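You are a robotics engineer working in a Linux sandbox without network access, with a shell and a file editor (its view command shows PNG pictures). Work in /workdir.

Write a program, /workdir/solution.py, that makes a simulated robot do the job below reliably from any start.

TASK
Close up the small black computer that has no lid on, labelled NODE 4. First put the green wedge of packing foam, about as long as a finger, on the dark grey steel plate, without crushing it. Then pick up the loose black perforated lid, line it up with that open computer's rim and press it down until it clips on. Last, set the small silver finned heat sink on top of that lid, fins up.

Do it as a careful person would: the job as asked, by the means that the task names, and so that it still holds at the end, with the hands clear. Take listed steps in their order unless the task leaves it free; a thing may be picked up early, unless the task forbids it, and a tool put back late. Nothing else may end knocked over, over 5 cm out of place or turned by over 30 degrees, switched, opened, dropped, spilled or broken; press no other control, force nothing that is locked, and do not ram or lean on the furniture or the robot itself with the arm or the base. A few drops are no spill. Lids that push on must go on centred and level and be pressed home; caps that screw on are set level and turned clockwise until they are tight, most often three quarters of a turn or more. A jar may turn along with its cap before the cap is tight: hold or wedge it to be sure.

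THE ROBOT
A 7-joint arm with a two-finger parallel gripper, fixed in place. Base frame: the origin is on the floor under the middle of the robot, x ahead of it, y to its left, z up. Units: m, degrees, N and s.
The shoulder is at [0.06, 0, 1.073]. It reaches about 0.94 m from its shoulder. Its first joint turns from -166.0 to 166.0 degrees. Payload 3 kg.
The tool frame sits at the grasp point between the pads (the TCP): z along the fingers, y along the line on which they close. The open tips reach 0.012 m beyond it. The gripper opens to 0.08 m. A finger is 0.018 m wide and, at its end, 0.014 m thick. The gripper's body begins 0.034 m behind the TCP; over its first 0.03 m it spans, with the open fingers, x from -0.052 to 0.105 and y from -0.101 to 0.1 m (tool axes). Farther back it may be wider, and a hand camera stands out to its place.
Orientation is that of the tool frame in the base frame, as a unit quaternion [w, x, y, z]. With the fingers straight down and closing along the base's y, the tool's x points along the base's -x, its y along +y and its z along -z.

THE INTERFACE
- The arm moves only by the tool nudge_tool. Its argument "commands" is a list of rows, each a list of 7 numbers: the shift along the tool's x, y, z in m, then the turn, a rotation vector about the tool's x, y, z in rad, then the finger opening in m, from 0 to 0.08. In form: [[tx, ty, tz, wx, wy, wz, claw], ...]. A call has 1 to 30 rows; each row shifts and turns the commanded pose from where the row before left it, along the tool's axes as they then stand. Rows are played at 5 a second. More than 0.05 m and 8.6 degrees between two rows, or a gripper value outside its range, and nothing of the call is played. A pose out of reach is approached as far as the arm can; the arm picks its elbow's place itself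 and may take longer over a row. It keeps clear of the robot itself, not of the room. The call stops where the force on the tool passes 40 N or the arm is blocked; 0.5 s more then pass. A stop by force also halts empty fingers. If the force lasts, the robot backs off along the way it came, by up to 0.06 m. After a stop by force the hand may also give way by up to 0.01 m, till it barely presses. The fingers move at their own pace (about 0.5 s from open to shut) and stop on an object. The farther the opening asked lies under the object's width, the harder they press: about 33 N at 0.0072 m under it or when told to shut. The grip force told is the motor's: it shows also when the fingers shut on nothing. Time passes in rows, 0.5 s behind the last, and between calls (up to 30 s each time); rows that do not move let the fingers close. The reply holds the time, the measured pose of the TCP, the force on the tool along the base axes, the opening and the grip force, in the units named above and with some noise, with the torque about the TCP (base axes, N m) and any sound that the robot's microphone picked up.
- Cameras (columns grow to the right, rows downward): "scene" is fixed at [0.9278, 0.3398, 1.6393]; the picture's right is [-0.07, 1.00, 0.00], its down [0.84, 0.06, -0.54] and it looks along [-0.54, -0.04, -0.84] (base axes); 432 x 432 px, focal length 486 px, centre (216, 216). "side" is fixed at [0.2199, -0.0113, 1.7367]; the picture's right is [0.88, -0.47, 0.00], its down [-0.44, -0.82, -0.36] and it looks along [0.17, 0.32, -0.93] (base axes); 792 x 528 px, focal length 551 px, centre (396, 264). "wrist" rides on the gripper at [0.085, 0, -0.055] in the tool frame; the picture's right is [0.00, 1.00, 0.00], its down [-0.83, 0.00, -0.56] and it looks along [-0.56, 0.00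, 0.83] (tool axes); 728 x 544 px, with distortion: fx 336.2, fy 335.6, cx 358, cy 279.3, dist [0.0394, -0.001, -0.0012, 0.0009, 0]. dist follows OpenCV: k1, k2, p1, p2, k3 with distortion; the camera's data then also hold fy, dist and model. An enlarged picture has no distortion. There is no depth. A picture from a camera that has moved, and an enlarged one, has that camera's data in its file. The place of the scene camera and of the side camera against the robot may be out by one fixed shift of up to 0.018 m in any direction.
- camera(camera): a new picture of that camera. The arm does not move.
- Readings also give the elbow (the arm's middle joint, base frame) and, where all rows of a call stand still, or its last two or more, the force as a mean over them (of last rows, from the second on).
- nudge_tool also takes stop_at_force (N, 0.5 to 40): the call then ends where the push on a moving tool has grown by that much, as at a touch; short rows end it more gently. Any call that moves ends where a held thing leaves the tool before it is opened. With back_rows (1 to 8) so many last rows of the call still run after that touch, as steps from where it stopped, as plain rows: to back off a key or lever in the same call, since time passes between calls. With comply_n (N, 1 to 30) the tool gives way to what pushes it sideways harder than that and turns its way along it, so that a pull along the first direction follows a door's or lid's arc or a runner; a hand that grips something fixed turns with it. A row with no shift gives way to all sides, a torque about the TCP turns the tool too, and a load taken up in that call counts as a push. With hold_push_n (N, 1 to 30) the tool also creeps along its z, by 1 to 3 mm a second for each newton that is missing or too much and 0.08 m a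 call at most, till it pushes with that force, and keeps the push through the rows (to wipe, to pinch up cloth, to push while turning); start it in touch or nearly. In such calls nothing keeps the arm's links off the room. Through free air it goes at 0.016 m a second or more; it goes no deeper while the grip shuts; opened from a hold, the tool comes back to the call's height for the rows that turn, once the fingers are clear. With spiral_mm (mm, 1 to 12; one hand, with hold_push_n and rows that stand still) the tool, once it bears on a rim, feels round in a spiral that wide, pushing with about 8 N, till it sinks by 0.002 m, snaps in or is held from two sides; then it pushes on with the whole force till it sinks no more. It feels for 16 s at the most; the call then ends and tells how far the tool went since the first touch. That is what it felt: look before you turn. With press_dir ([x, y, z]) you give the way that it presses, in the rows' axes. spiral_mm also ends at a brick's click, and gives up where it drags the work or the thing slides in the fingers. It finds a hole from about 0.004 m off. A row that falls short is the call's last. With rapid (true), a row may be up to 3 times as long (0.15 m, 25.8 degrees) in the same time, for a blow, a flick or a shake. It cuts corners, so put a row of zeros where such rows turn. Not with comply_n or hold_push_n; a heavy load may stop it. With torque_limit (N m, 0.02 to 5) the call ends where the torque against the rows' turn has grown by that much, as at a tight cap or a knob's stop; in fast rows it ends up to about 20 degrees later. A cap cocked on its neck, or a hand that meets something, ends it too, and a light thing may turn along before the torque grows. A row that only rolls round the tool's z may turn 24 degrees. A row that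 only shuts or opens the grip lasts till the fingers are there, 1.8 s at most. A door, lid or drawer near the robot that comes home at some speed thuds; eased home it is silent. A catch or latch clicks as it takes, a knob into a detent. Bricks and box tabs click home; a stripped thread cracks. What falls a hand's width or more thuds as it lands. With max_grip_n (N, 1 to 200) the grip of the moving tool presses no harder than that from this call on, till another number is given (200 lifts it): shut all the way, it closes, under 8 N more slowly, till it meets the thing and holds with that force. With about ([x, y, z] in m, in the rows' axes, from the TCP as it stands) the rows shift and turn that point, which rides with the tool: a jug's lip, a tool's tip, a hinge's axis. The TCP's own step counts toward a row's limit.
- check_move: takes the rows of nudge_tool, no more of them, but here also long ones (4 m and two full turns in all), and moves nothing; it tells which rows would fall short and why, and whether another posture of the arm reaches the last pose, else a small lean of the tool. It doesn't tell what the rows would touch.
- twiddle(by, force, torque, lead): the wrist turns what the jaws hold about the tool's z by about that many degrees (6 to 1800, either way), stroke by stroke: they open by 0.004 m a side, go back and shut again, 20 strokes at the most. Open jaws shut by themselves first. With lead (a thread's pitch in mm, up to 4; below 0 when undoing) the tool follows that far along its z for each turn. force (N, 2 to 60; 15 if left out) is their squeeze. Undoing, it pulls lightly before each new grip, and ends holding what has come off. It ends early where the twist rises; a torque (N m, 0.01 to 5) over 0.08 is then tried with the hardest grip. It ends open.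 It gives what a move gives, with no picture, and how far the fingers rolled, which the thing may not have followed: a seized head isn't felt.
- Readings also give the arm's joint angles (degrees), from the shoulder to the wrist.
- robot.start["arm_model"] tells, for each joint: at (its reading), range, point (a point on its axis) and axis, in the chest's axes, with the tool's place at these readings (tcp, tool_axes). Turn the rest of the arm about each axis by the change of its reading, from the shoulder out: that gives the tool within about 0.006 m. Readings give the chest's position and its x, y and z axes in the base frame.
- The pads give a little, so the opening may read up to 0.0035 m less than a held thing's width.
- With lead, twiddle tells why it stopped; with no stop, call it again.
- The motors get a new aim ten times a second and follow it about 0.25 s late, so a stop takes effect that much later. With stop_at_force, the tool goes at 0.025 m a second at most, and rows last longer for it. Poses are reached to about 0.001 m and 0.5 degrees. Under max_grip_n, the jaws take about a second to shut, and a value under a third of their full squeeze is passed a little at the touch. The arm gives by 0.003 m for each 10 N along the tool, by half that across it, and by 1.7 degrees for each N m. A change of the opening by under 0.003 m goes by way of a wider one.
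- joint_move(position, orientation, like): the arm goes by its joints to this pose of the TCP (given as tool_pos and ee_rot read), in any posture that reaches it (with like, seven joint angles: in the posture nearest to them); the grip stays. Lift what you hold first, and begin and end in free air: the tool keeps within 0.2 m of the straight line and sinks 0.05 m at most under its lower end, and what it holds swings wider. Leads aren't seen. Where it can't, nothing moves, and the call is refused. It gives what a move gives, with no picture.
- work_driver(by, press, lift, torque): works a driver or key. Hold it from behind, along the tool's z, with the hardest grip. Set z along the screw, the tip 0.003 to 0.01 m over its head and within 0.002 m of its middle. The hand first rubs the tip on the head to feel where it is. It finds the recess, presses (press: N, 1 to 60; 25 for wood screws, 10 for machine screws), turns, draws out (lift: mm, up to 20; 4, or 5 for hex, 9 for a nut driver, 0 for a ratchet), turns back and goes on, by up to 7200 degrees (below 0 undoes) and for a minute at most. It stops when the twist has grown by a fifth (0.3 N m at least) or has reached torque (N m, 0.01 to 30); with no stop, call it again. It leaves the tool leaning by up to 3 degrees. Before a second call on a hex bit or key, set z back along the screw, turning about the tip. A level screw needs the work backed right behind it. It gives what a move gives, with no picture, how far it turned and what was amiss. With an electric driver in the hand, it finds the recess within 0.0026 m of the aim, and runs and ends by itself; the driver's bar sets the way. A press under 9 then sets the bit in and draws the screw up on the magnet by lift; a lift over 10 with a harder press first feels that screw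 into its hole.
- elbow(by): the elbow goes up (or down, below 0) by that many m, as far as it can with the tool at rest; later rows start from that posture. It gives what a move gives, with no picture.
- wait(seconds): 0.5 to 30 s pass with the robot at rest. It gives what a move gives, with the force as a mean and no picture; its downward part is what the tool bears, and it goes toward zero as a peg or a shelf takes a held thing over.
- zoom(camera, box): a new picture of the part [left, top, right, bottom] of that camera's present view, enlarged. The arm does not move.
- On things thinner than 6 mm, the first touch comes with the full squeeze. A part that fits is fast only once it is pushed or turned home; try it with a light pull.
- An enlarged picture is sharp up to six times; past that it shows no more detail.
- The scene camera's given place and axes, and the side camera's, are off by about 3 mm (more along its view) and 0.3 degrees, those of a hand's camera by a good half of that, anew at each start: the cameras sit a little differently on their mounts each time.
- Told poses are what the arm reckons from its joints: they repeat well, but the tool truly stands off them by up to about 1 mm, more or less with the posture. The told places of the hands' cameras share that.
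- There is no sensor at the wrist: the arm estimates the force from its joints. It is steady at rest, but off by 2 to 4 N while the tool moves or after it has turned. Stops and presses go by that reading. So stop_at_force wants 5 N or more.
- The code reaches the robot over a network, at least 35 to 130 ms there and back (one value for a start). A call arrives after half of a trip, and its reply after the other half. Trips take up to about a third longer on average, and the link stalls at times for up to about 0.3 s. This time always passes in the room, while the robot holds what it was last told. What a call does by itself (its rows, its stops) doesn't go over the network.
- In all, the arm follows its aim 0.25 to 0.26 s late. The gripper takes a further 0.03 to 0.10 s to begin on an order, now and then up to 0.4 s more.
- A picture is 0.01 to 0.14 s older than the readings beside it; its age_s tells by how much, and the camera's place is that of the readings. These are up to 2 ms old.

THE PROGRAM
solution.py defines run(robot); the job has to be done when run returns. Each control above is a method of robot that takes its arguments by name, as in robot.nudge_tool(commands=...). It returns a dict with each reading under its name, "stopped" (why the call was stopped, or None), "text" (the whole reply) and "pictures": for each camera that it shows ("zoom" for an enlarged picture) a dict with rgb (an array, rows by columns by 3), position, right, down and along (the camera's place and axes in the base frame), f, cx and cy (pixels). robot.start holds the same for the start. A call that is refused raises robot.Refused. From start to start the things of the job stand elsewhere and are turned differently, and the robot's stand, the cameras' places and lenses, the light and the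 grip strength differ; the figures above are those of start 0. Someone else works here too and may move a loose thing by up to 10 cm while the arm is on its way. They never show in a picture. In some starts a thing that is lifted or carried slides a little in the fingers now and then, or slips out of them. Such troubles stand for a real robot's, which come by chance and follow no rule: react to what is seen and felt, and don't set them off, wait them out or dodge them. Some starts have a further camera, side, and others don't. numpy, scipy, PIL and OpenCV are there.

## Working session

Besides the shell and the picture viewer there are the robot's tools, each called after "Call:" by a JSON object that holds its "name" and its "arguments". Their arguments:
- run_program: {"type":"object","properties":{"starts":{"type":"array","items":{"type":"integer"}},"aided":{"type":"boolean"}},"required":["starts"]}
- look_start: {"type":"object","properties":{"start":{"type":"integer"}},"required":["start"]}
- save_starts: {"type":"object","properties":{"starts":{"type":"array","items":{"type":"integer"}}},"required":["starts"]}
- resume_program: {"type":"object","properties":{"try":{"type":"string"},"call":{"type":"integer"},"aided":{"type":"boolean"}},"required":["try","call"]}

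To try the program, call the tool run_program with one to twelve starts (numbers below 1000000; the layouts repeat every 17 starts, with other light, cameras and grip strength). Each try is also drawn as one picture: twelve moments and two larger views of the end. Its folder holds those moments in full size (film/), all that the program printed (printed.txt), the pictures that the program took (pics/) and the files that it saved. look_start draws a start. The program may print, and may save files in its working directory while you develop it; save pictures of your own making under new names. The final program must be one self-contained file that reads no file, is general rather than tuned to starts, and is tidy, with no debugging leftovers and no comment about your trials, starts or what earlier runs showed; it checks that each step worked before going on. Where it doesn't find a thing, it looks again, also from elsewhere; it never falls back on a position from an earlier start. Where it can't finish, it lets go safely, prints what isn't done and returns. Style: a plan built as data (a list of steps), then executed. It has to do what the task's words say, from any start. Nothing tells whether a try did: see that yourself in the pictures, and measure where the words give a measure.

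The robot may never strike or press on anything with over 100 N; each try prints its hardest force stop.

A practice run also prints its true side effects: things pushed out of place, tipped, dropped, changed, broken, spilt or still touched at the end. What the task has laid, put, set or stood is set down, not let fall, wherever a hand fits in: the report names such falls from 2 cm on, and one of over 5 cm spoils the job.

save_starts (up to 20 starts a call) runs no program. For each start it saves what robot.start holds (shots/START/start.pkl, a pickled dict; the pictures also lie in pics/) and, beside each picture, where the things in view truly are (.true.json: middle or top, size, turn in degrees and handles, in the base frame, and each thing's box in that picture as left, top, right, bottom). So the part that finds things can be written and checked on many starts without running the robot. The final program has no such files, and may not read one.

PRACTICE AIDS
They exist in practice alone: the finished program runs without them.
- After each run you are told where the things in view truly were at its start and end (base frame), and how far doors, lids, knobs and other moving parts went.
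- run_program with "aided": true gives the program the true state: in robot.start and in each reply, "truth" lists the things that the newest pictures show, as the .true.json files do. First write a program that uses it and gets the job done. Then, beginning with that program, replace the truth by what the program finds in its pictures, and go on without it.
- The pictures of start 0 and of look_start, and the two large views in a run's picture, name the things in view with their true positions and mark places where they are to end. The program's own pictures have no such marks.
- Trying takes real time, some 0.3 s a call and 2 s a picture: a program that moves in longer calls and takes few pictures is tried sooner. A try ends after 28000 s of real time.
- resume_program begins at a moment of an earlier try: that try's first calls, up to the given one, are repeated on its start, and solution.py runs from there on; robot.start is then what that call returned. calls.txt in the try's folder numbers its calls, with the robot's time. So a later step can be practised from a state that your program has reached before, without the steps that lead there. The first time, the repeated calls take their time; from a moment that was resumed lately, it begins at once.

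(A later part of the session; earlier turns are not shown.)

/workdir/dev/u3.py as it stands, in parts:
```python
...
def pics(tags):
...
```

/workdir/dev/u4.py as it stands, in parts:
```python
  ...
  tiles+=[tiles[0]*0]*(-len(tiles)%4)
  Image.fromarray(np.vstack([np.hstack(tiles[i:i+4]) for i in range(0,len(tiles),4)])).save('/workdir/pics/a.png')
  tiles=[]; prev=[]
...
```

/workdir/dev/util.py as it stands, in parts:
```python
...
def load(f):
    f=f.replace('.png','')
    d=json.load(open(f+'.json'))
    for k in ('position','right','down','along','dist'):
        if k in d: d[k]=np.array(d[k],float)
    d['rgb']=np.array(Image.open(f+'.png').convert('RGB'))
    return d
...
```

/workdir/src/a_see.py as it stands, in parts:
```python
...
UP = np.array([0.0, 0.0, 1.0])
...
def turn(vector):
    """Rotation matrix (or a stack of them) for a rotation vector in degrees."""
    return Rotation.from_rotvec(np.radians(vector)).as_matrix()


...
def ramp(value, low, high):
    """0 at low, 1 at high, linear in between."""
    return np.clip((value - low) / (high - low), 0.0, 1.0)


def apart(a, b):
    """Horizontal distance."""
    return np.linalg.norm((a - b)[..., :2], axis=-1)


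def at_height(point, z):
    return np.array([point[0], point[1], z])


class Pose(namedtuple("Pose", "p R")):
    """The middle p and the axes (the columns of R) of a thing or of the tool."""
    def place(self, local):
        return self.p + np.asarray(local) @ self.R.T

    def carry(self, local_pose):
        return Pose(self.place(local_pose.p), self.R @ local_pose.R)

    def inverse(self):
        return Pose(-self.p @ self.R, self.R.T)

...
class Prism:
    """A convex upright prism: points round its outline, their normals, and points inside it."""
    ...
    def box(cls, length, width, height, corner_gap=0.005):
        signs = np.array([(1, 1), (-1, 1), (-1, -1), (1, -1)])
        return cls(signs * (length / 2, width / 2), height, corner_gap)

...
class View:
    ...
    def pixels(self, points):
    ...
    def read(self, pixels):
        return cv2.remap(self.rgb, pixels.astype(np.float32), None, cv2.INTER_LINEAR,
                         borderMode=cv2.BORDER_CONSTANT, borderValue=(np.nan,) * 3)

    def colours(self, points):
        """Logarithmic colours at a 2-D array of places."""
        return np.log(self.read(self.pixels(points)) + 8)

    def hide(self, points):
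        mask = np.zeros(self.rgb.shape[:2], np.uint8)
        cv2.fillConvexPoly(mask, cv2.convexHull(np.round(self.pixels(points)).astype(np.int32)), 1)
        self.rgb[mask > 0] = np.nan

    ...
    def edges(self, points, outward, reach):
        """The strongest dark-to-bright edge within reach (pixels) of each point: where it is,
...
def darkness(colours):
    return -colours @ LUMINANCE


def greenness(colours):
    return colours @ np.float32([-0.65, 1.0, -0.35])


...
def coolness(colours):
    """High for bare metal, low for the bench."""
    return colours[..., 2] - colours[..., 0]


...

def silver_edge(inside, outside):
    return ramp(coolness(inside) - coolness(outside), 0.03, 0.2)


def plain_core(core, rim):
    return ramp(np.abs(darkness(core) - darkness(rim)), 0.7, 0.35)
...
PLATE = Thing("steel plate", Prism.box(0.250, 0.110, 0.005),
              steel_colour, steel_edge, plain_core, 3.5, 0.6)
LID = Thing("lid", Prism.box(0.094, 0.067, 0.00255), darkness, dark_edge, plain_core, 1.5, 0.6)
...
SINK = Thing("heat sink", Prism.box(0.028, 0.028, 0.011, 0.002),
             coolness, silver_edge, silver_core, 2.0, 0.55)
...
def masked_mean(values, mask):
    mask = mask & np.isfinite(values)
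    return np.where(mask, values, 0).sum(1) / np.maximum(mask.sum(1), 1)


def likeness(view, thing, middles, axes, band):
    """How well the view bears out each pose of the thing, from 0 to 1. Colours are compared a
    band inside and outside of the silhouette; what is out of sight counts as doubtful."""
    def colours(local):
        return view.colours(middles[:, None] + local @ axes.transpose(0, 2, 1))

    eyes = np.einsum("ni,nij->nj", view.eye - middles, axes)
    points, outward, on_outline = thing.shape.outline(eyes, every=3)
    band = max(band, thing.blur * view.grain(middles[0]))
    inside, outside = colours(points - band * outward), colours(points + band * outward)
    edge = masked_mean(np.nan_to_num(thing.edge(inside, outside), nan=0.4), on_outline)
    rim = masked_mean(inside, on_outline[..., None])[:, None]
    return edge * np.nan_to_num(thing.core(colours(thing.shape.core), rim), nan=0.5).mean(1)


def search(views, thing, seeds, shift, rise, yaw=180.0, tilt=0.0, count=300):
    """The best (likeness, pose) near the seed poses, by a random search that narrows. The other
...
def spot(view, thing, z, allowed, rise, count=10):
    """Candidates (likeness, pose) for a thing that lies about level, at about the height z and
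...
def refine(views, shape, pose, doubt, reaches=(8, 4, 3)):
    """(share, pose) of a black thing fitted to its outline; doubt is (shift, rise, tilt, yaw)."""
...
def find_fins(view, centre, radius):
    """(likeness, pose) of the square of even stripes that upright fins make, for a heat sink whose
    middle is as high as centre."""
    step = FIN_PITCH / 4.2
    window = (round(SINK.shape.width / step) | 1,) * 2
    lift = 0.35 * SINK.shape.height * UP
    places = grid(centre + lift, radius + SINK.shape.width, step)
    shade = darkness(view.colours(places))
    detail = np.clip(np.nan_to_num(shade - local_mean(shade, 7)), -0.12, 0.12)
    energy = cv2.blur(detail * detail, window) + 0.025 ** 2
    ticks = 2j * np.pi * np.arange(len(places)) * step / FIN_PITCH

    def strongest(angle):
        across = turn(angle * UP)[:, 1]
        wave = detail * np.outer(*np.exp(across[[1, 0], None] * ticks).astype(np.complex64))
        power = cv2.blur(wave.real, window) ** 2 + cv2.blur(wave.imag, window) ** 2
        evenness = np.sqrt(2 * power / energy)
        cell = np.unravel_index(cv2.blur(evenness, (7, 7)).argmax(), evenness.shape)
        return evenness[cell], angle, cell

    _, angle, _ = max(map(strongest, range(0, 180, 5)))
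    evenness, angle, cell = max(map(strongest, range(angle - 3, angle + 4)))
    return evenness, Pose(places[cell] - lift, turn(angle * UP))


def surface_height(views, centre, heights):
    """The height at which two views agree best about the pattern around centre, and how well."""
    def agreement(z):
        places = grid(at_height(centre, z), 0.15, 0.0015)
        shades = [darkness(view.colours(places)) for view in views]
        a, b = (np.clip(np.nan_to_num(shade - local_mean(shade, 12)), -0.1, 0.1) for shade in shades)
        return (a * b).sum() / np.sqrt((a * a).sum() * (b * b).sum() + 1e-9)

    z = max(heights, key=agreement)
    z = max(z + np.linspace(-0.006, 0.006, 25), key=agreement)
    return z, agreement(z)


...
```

```bash
cd /workdir && python3 - <<'EOF'
s=open('src/a_see.py').read()
s=s.replace('''def silver_edge(inside, outside):
    return ramp(coolness(inside) - coolness(outside), 0.03, 0.2)
''','''def silver_edge(inside, outside):
    """Bare metal mirrors the room, so any change of colour may be its edge."""
    step = inside - outside
    return ramp(np.abs(coolness(step)) + np.abs(greenness(step)) + np.abs(darkness(step)) / 8, 0.05, 0.25)
''')
s=s.replace('''    return edge * np.nan_to_num(thing.core(colours(thing.shape.core), rim), nan=0.5).mean(1)''',
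'''    return edge * masked_mean(thing.core(colours(thing.shape.core), rim), True)''')
s=s.replace('''    energy = cv2.blur(detail * detail, window) + 0.025 ** 2
''','''    energy = cv2.blur(detail * detail, window) + 0.045 ** 2
    within = apart(places, centre) <= radius
''').replace("cv2.blur(evenness, (7, 7)).argmax()","(cv2.blur(evenness, (7, 7)) * within).argmax()")
s=s.replace('''def surface_height(''','''def spot_sink(view, centre, radius):
    """(likeness, pose) of the heat sink around centre, judged by its stripes and its outline."""
    squares = spot(view, SINK, centre[2], lambda places: apart(places, centre) < radius, 0.0, 3)
    found = []
    for _, seed in [find_fins(view, centre, radius)] + squares[:2]:
        evenness, fins = find_fins(view, seed.p, 0.005)
        outline, square = search([view], SINK, [fins], 0.003, 0.0, yaw=0.0, count=60)
        found.append((0.7 * evenness + 0.3 * outline, Pose((fins.p + 2 * square.p) / 3, fins.R)))
    return max(found, key=lambda entry: entry[0])


def surface_height(''')
open('src/a_see.py','w').write(s)
EOF
cat > dev/u5.py <<'EOF'
from u4 import *
R={}
for s,p,v,tool,S in pics(('sinkzoom','H','end','closed','L')):
    t=time.time(); c=S['H'][:3] if p['tag'] not in('closed','L') else at_height(S['C'],0.8385) if p['tag']=='closed' else at_height(S['L'],0.7855)
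    sc,q=spot_sink(v,c,0.13); dt=time.time()-t
    if p['tag']=='L' and apart(q.p,S['H'][:3])<0.02: continue
    o=[spot_sink(v,c+UP*dz,0.13)[0] for dz in (-0.025,0.025)]
    R.setdefault(p['tag'],[]).append([sc,find_fins(v,q.p,0.005)[0],*o,*((q.p-c)@q.R*1000)[:2],(q.yaw-S['H'][3]+45)%90-45,dt])
for k in R: print(k); print(np.percentile(R[k],[0,10,50,90,100],axis=0))
EOF
cat > dev/u6.py <<'EOF'
from u4 import *
tiles=[]
for s,p,v,tool,S in pics(('L','Lheld','LC','P','lostL')):
    t=time.time(); L=S['L']
    if p['tag']=='P':
        v.hide(tool.place(Prism.box(0.08,0.026,0.03).vertices+[0,0,0.01]))
        sc,q=search([v],PLATE,[Pose(at_height(S['P'][:3]+[0.015,0.015,0],0.7825),turn(UP*(S['P'][3]+92)))],0.04,0,10)
        print(s,'P %.2f'%sc,(q.p-S['P'][:3])@q.R*1000); continue
    if p['tag'] in('L','lostL'):
        sc,q=search([v],LID,[Pose(at_height(L[:3]+[0.01,0.01,0],0.782),np.eye(3))],0.015,0.012,tilt=12,count=500)
        sh,q=refine([v],LID.shape,q,(0.005,0.005,5,3))
    else:
        q=tool.carry(Pose(UP*0.0107,np.diag([-1.,1,-1]))); sc=0
        sc,q=search([v],LID,[q],0.003,0.002,2,tilt=3,count=200)
        sh,q=refine([v],LID.shape,q,(0.005,0.005,5,3))
    h=tool.inverse().carry(q)
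    print(s,p['tag'],'%.2f %.2f'%(sc,sh),(q.p-L[:3])*1000,'yaw %.1f tilt %.1f/%d'%((q.yaw-L[3]+90)%180-90,q.tilt,L[4]),h.p*1000 if p['tag'] in('Lheld','LC') else '','t%.1f'%(time.time()-t))
EOF
python3 dev/u5.py > /tmp/o1 & python3 dev/u6.py; wait; cat /tmp/o1
```

```text
10 P 0.83 [ 1.15 -0.86  0.5 ]
10 L 0.99 1.00 [-0.58  0.32 -0.11] yaw -0.1 tilt 0.3/0  t0.2
10 L 1.00 1.00 [-0.51  0.06 -0.43] yaw -0.0 tilt 0.2/0  t0.2
10 Lheld 0.85 0.97 [-0.53  0.43  0.21] yaw -0.1 tilt 0.2/0 [-0.67  0.1  10.39] t0.1
10 LC 0.69 0.66 [-0.78 -1.45 -0.35] yaw -0.1 tilt 0.6/0 [ 1.45  0.61 10.35] t0.1
11 P 0.66 [-14.05  -1.39   0.5 ]
11 L 0.91 1.00 [-0.29  0.17 -0.39] yaw 0.1 tilt 0.5/0  t0.2
11 L 0.97 1.00 [-0.43 -0.03 -0.44] yaw 0.1 tilt 0.2/0  t0.2
11 Lheld 0.68 0.96 [ 0.16 -0.31 -0.95] yaw 0.1 tilt 0.2/0 [ 0.42  0.19 10.56] t0.1
11 LC 0.59 0.81 [-0.79  0.28  0.15] yaw -0.2 tilt 0.2/0 [ 0.34  0.38 10.35] t0.1
12 P 0.76 [-1.11  1.65  0.5 ]
12 L 1.00 1.00 [ 0.33 -1.25 -1.64] yaw -0.0 tilt 0.2/0  t0.2
12 L 0.98 1.00 [ 0.34 -1.36 -1.53] yaw 0.0 tilt 0.1/0  t0.2
12 Lheld 0.81 0.96 [ 0.51 -1.26 -1.42] yaw -0.2 tilt 0.1/0 [-0.33  0.14 10.72] t0.1
12 LC 0.69 0.64 [ 2.44 -1.24 -1.4 ] yaw -0.4 tilt 1.3/1 [ 2.48 -0.14 10.69] t0.1
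13 P 0.70 [-21.17   1.09   0.5 ]
13 L 1.00 1.00 [ 0.45 -0.65 -1.  ] yaw -0.2 tilt 0.2/0  t0.2
13 L 0.98 1.00 [ 0.22 -0.28 -0.96] yaw -0.1 tilt 0.2/0  t0.2
13 Lheld 0.80 0.96 [-0.32  0.24 -1.26] yaw -0.2 tilt 0.2/0 [-0.11  0.02 11.56] t0.1
13 LC 0.63 0.76 [ 0.55 -0.54 -0.77] yaw 0.3 tilt 0.2/0 [ 0.98  0.1  11.97] t0.1
14 P 0.73 [-1.31 -0.05  0.5 ]
14 L 0.98 0.98 [-0.8   0.32 -0.41] yaw -0.1 tilt 0.1/0  t0.2
14 L 1.00 1.00 [-0.44  0.36 -0.24] yaw -0.1 tilt 0.1/0  t0.2
14 Lheld 0.79 0.96 [-0.24  0.49 -0.69] yaw -0.5 tilt 0.3/0 [-0.99 -0.26 10.59] t0.1
14 LC 0.69 0.71 [-0.25 -1.42 -0.43] yaw 0.2 tilt 0.9/0 [ 1.27  0.86 11.33] t0.1
15 P 0.87 [ 1.6  -0.52  0.5 ]
15 L 0.98 1.00 [-0.05  0.33 -1.25] yaw 0.0 tilt 0.2/0  t0.2
15 L 1.00 1.00 [ 0.18  0.12 -0.79] yaw 0.0 tilt 0.1/0  t0.2
15 Lheld 0.79 0.97 [ 0.19  0.05 -0.76] yaw -0.2 tilt 0.1/0 [-1.18 -0.46 10.87] t0.1
15 lostL 0.81 0.84 [ -0.79  10.53 -13.6 ] yaw 0.8 tilt 25.4/30  t0.2
16 P 0.88 [-0.76  2.02  0.5 ]
16 L 1.00 1.00 [ 0.09 -1.32 -1.28] yaw -0.0 tilt 0.5/0  t0.2
16 L 1.00 1.00 [-0.24 -1.16 -1.37] yaw -0.0 tilt 0.2/0  t0.2
16 Lheld 0.82 0.97 [ 0.41 -0.62 -1.1 ] yaw -0.2 tilt 0.3/0 [ 0.72 -0.24 11.2 ] t0.1
16 LC 0.68 0.75 [ 0.41 -0.1  -1.04] yaw 0.1 tilt 0.9/1 [ 0.66  0.44 12.05] t0.1
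17 P 0.84 [-1.78  0.14  0.5 ]
17 L 0.99 1.00 [ 0.46  0.11 -0.84] yaw -0.2 tilt 0.6/0  t0.2
17 L 1.00 1.00 [ 0.32  0.31 -1.  ] yaw -0.2 tilt 0.4/0  t0.2
17 Lheld 0.83 0.97 [ 0.16  0.44 -1.1 ] yaw -0.2 tilt 0.4/0 [-0.44 -0.46 11.3 ] t0.1
17 LC 0.73 0.70 [ 0.54 -0.95 -0.89] yaw 0.3 tilt 0.1/0 [ 0.69 -0.26 11.09] t0.1
18 P 0.79 [-1.87  2.16  0.5 ]
18 L 1.00 1.00 [ 0.84  0.92 -0.19] yaw -0.0 tilt 0.1/0  t0.2
18 L 1.00 1.00 [0.48 0.63 0.03] yaw -0.0 tilt 0.2/0  t0.2
18 Lheld 0.86 0.97 [0.58 0.88 0.38] yaw -0.4 tilt 0.3/0 [-1.75 -0.16 10.52] t0.1
18 LC 0.74 0.71 [ 0.26 -0.2   0.39] yaw -0.1 tilt 0.4/0 [-0.72 -0.36 10.11] t0.1
5 P 0.85 [-0.6  -1.48  0.5 ]
5 L 1.00 1.00 [ 0.31 -0.27 -0.62] yaw 0.1 tilt 0.4/0  t0.2
5 L 1.00 1.00 [ 0.2  -0.03 -0.81] yaw 0.1 tilt 0.2/0  t0.2
5 lostL 1.00 0.99 [-0.01 -0.04 -0.7 ] yaw -0.3 tilt 0.6/0  t0.2
5 L 1.00 1.00 [-0.09 -0.06 -0.63] yaw -0.3 tilt 0.3/0  t0.2
5 L 0.98 1.00 [-0.02 -0.13 -0.68] yaw -0.3 tilt 0.2/0  t0.2
5 Lheld 0.83 0.96 [-0.17  0.54 -0.45] yaw -0.3 tilt 0.0/0 [-0.27 -0.43 10.65] t0.1
5 LC 0.70 0.77 [ 0.61  0.61 -0.78] yaw 0.5 tilt 0.5/0 [ 0.04 -0.15 11.17] t0.1
6 P 0.79 [-1.65 -0.03  0.5 ]
6 L 0.97 1.00 [ 0.59 -0.2  -0.12] yaw -0.2 tilt 0.1/0  t0.2
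6 L 0.96 1.00 [ 0.65 -0.03 -0.31] yaw -0.2 tilt 0.1/0  t0.2
6 Lheld 0.85 0.95 [ 0.3   0.71 -0.09] yaw -0.2 tilt 0.3/0 [-0.68 -0.3  10.79] t0.1
6 LC 0.69 0.71 [ 0.52 -2.   -0.24] yaw -0.0 tilt 0.3/0 [ 0.84 -0.61 10.44] t0.1
8 P 0.74 [1.88 1.01 0.5 ]
8 L 0.98 1.00 [ 0.1  -0.45 -0.55] yaw -0.0 tilt 0.2/0  t0.2
8 L 0.99 1.00 [-0.02 -0.45 -0.54] yaw -0.0 tilt 0.0/0  t0.2
8 Lheld 0.69 0.95 [ 0.18 -0.68 -0.47] yaw -0.1 tilt 0.1/0 [-0.6  -0.3   9.97] t0.1
8 LC 0.64 0.66 [-1.64 -0.26 -0.02] yaw 0.8 tilt 0.6/0 [ 1.02 -0.05  9.92] t0.1
sinkzoom
[[  0.53   0.37   0.53   0.49 -11.65 -11.28  -2.     0.3 ]
 [  0.64   0.6    0.56   0.59  -9.26  -7.91  -1.9    0.32]
 [  0.72   0.78   0.66   0.68   1.77   0.78   0.     0.37]
 [  0.83   0.83   0.79   0.78   9.59  10.66   0.9    0.43]
 [  0.87   0.85   0.8    0.87  17.41  18.11   1.     0.44]]
L
[[  0.36   0.19   0.37   0.3  -56.34 -97.38 -38.     0.32]
 [  0.38   0.19   0.41   0.33 -55.87 -45.18 -30.8    0.34]
 [  0.41   0.46   0.44   0.38  17.19  18.13 -16.     0.37]
 [  0.43   0.52   0.51   0.4   47.82  96.37   9.4    0.46]
 [  0.44   0.53   0.53   0.41  84.96  97.15  27.     0.56]]
closed
[[  0.33   0.26   0.31   0.38 -88.56 -43.25 -41.     0.33]
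 [  0.34   0.33   0.42   0.38 -86.52 -43.22 -31.     0.34]
 [  0.46   0.36   0.46   0.42  88.17 -25.77  -6.     0.35]
 [  0.47   0.37   0.49   0.43  94.37  25.29  24.     0.46]
 [  0.48   0.38   0.49   0.45  98.66  45.42  40.     0.48]]
H
[[ 0.68  0.63  0.26  0.24 -2.74 -1.43 -1.    0.31]
 [ 0.69  0.65  0.27  0.24 -0.87 -0.55 -1.    0.33]
 [ 0.75  0.75  0.31  0.29  0.13  0.53  0.    0.35]
 [ 0.78  0.82  0.35  0.37  1.88  1.87  0.    0.48]
 [ 0.81  0.82  0.37  0.39  3.61  2.48  1.    0.5 ]]
end
[[ 0.78  0.76  0.33  0.27 -0.91 -1.95 -1.    0.31]
 [ 0.81  0.78  0.38  0.3  -0.87 -1.52  0.    0.32]
 [ 0.84  0.81  0.48  0.43 -0.56 -0.58  0.    0.35]
 [ 0.86  0.83  0.5   0.44  2.58  0.37  0.    0.44]
 [ 0.86  0.84  0.51  0.46  3.24  0.97  0.    0.48]]
```

```bash
cd /workdir && cat > dev/u6.py <<'EOF'
from u4 import *
tiles=[]; W=[]
for s,p,v,tool,S in pics(('Wheld','Lheld','LC')):
    L=S['L']; C=S['C']
    if p['tag']=='Wheld':
        if apart(tool.p,C[:3])<0.05: sh0,c0=refine([v],CASE.shape,Pose(C[:3],turn(UP*C[3])),(0.005,0.005,0.01,3))
        continue
    if p['tag']=='Lheld':
        sh,q=refine([v],LID.shape,tool.carry(Pose(UP*0.0107,np.diag([-1.,1,-1]))),(0.005,0.005,5,3)); h0=tool.inverse().carry(q); continue
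    sh,q=refine([v],LID.shape,tool.carry(h0),(0.002,0.002,2,1),(3,2))
    h=tool.inverse().carry(q)
    im=(255*(load(p['file'])['rgb']/255.)**0.55).astype(np.uint8)
    def dots(shape,q):
        P,O,on=shape.outline(q.inverse().place(v.eye)[None]); px,n,d=v.edges(q.place(P),O[0]@q.R.T,6)
        for a,b,dd in zip(v.pixels(q.place(P))[on[0]],px[on[0]],d[on[0]]):
            cv2.circle(im,tuple(np.round(a).astype(int).tolist()),1,(255,0,0),-1)
            if dd: cv2.circle(im,tuple(np.round(b).astype(int).tolist()),1,(0,255,255),-1)
    dots(LID.shape,q)
    v.hide(q.place(LID.shape.vertices*1.02)); sh2,c=refine([v],CASE.shape,c0,(0.003,0.0003,0.01,0.3),(6,3)); dots(CASE.shape,c)
    print(s,'%.2f'%sh,h0.p*1000,(h.p-h0.p)*1000,'case %.2f %.2f'%(sh0,sh2),(c0.p-C[:3])@tool.R*1000,(c.p-c0.p)@tool.R*1000,'%.1f'%(c.yaw-c0.yaw),'rel err',((tool.carry(h0).p-c.p)-(L-C)[:3])@tool.R*1000)
    if s in('12','14','6'): tiles.append(cv2.resize(im[130:520,170:560],None,fx=1.65,fy=1.65))
Image.fromarray(np.hstack(tiles)).save('/workdir/pics/a.png')
EOF
python3 dev/u6.py
```

```text
10 0.76 [-0.67  0.1  10.39] [-0.02  0.37  0.36] case 0.75 0.85 [-0.2   0.3   0.31] [0.01 0.27 0.12] -0.0 rel err [-0.45 -0.37 -0.04]
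11 0.83 [ 0.42  0.19 10.55] [-0.09  0.19 -0.2 ] case 0.61 0.76 [1.46 0.24 0.13] [-0.94  0.11 -0.01] -0.1 rel err [ 0.37 -0.3  -0.06]
12 0.81 [-0.33  0.14 10.72] [ 0.57 -0.11  0.39] case 0.73 0.82 [1.43 0.24 1.51] [-0.81  0.47  0.03] -0.0 rel err [-0.92  0.69 -0.12]
13 0.77 [-0.11  0.03 11.56] [-0.04  0.01  0.63] case 0.74 0.80 [ 0.19 -0.56  0.89] [ 0.17 -0.08  0.09] -0.0 rel err [-0.94 -0.   -0.62]
14 0.72 [-0.99 -0.26 10.59] [0.7  0.84 0.81] case 0.76 0.81 [-0.32  0.07  0.29] [0.08 0.24 0.11] -0.1 rel err [-0.58 -1.24 -0.71]
16 0.78 [ 0.72 -0.24 11.2 ] [-0.04  0.65  0.8 ] case 0.74 0.78 [0.13 0.24 1.65] [ 0.03  0.25 -0.01] -0.1 rel err [ 0.24 -1.4  -1.44]
17 0.75 [-0.44 -0.46 11.3 ] [-0.3   0.07  0.08] case 0.75 0.81 [-0.7  -1.12  0.61] [0.23 0.58 0.12] -0.0 rel err [ 0.26 -0.25  0.37]
18 0.75 [-1.74 -0.16 10.52] [-0.04 -0.12 -0.21] case 0.74 0.85 [-0.91 -0.95 -0.18] [0.22 0.02 0.08] -0.0 rel err [-0.15  0.85  0.12]
5 0.78 [-0.27 -0.43 10.65] [0.31 0.28 0.51] case 0.73 0.84 [ 0.13 -0.54  0.62] [0.03 0.1  0.09] -0.2 rel err [-1.11 -0.42 -0.46]
6 0.76 [-0.68 -0.3  10.79] [-0.13 -0.18 -0.04] case 0.77 0.85 [ 0.37 -1.08  0.13] [-0.66 -0.36  0.03] -0.1 rel err [0.74 1.13 0.43]
8 0.74 [-0.6  -0.3   9.97] [-0.36  0.09  0.31] case 0.68 0.85 [-0.07 -0.5   0.28] [-0.09  0.05  0.  ] -0.1 rel err [ 0.15 -0.14 -0.21]
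```

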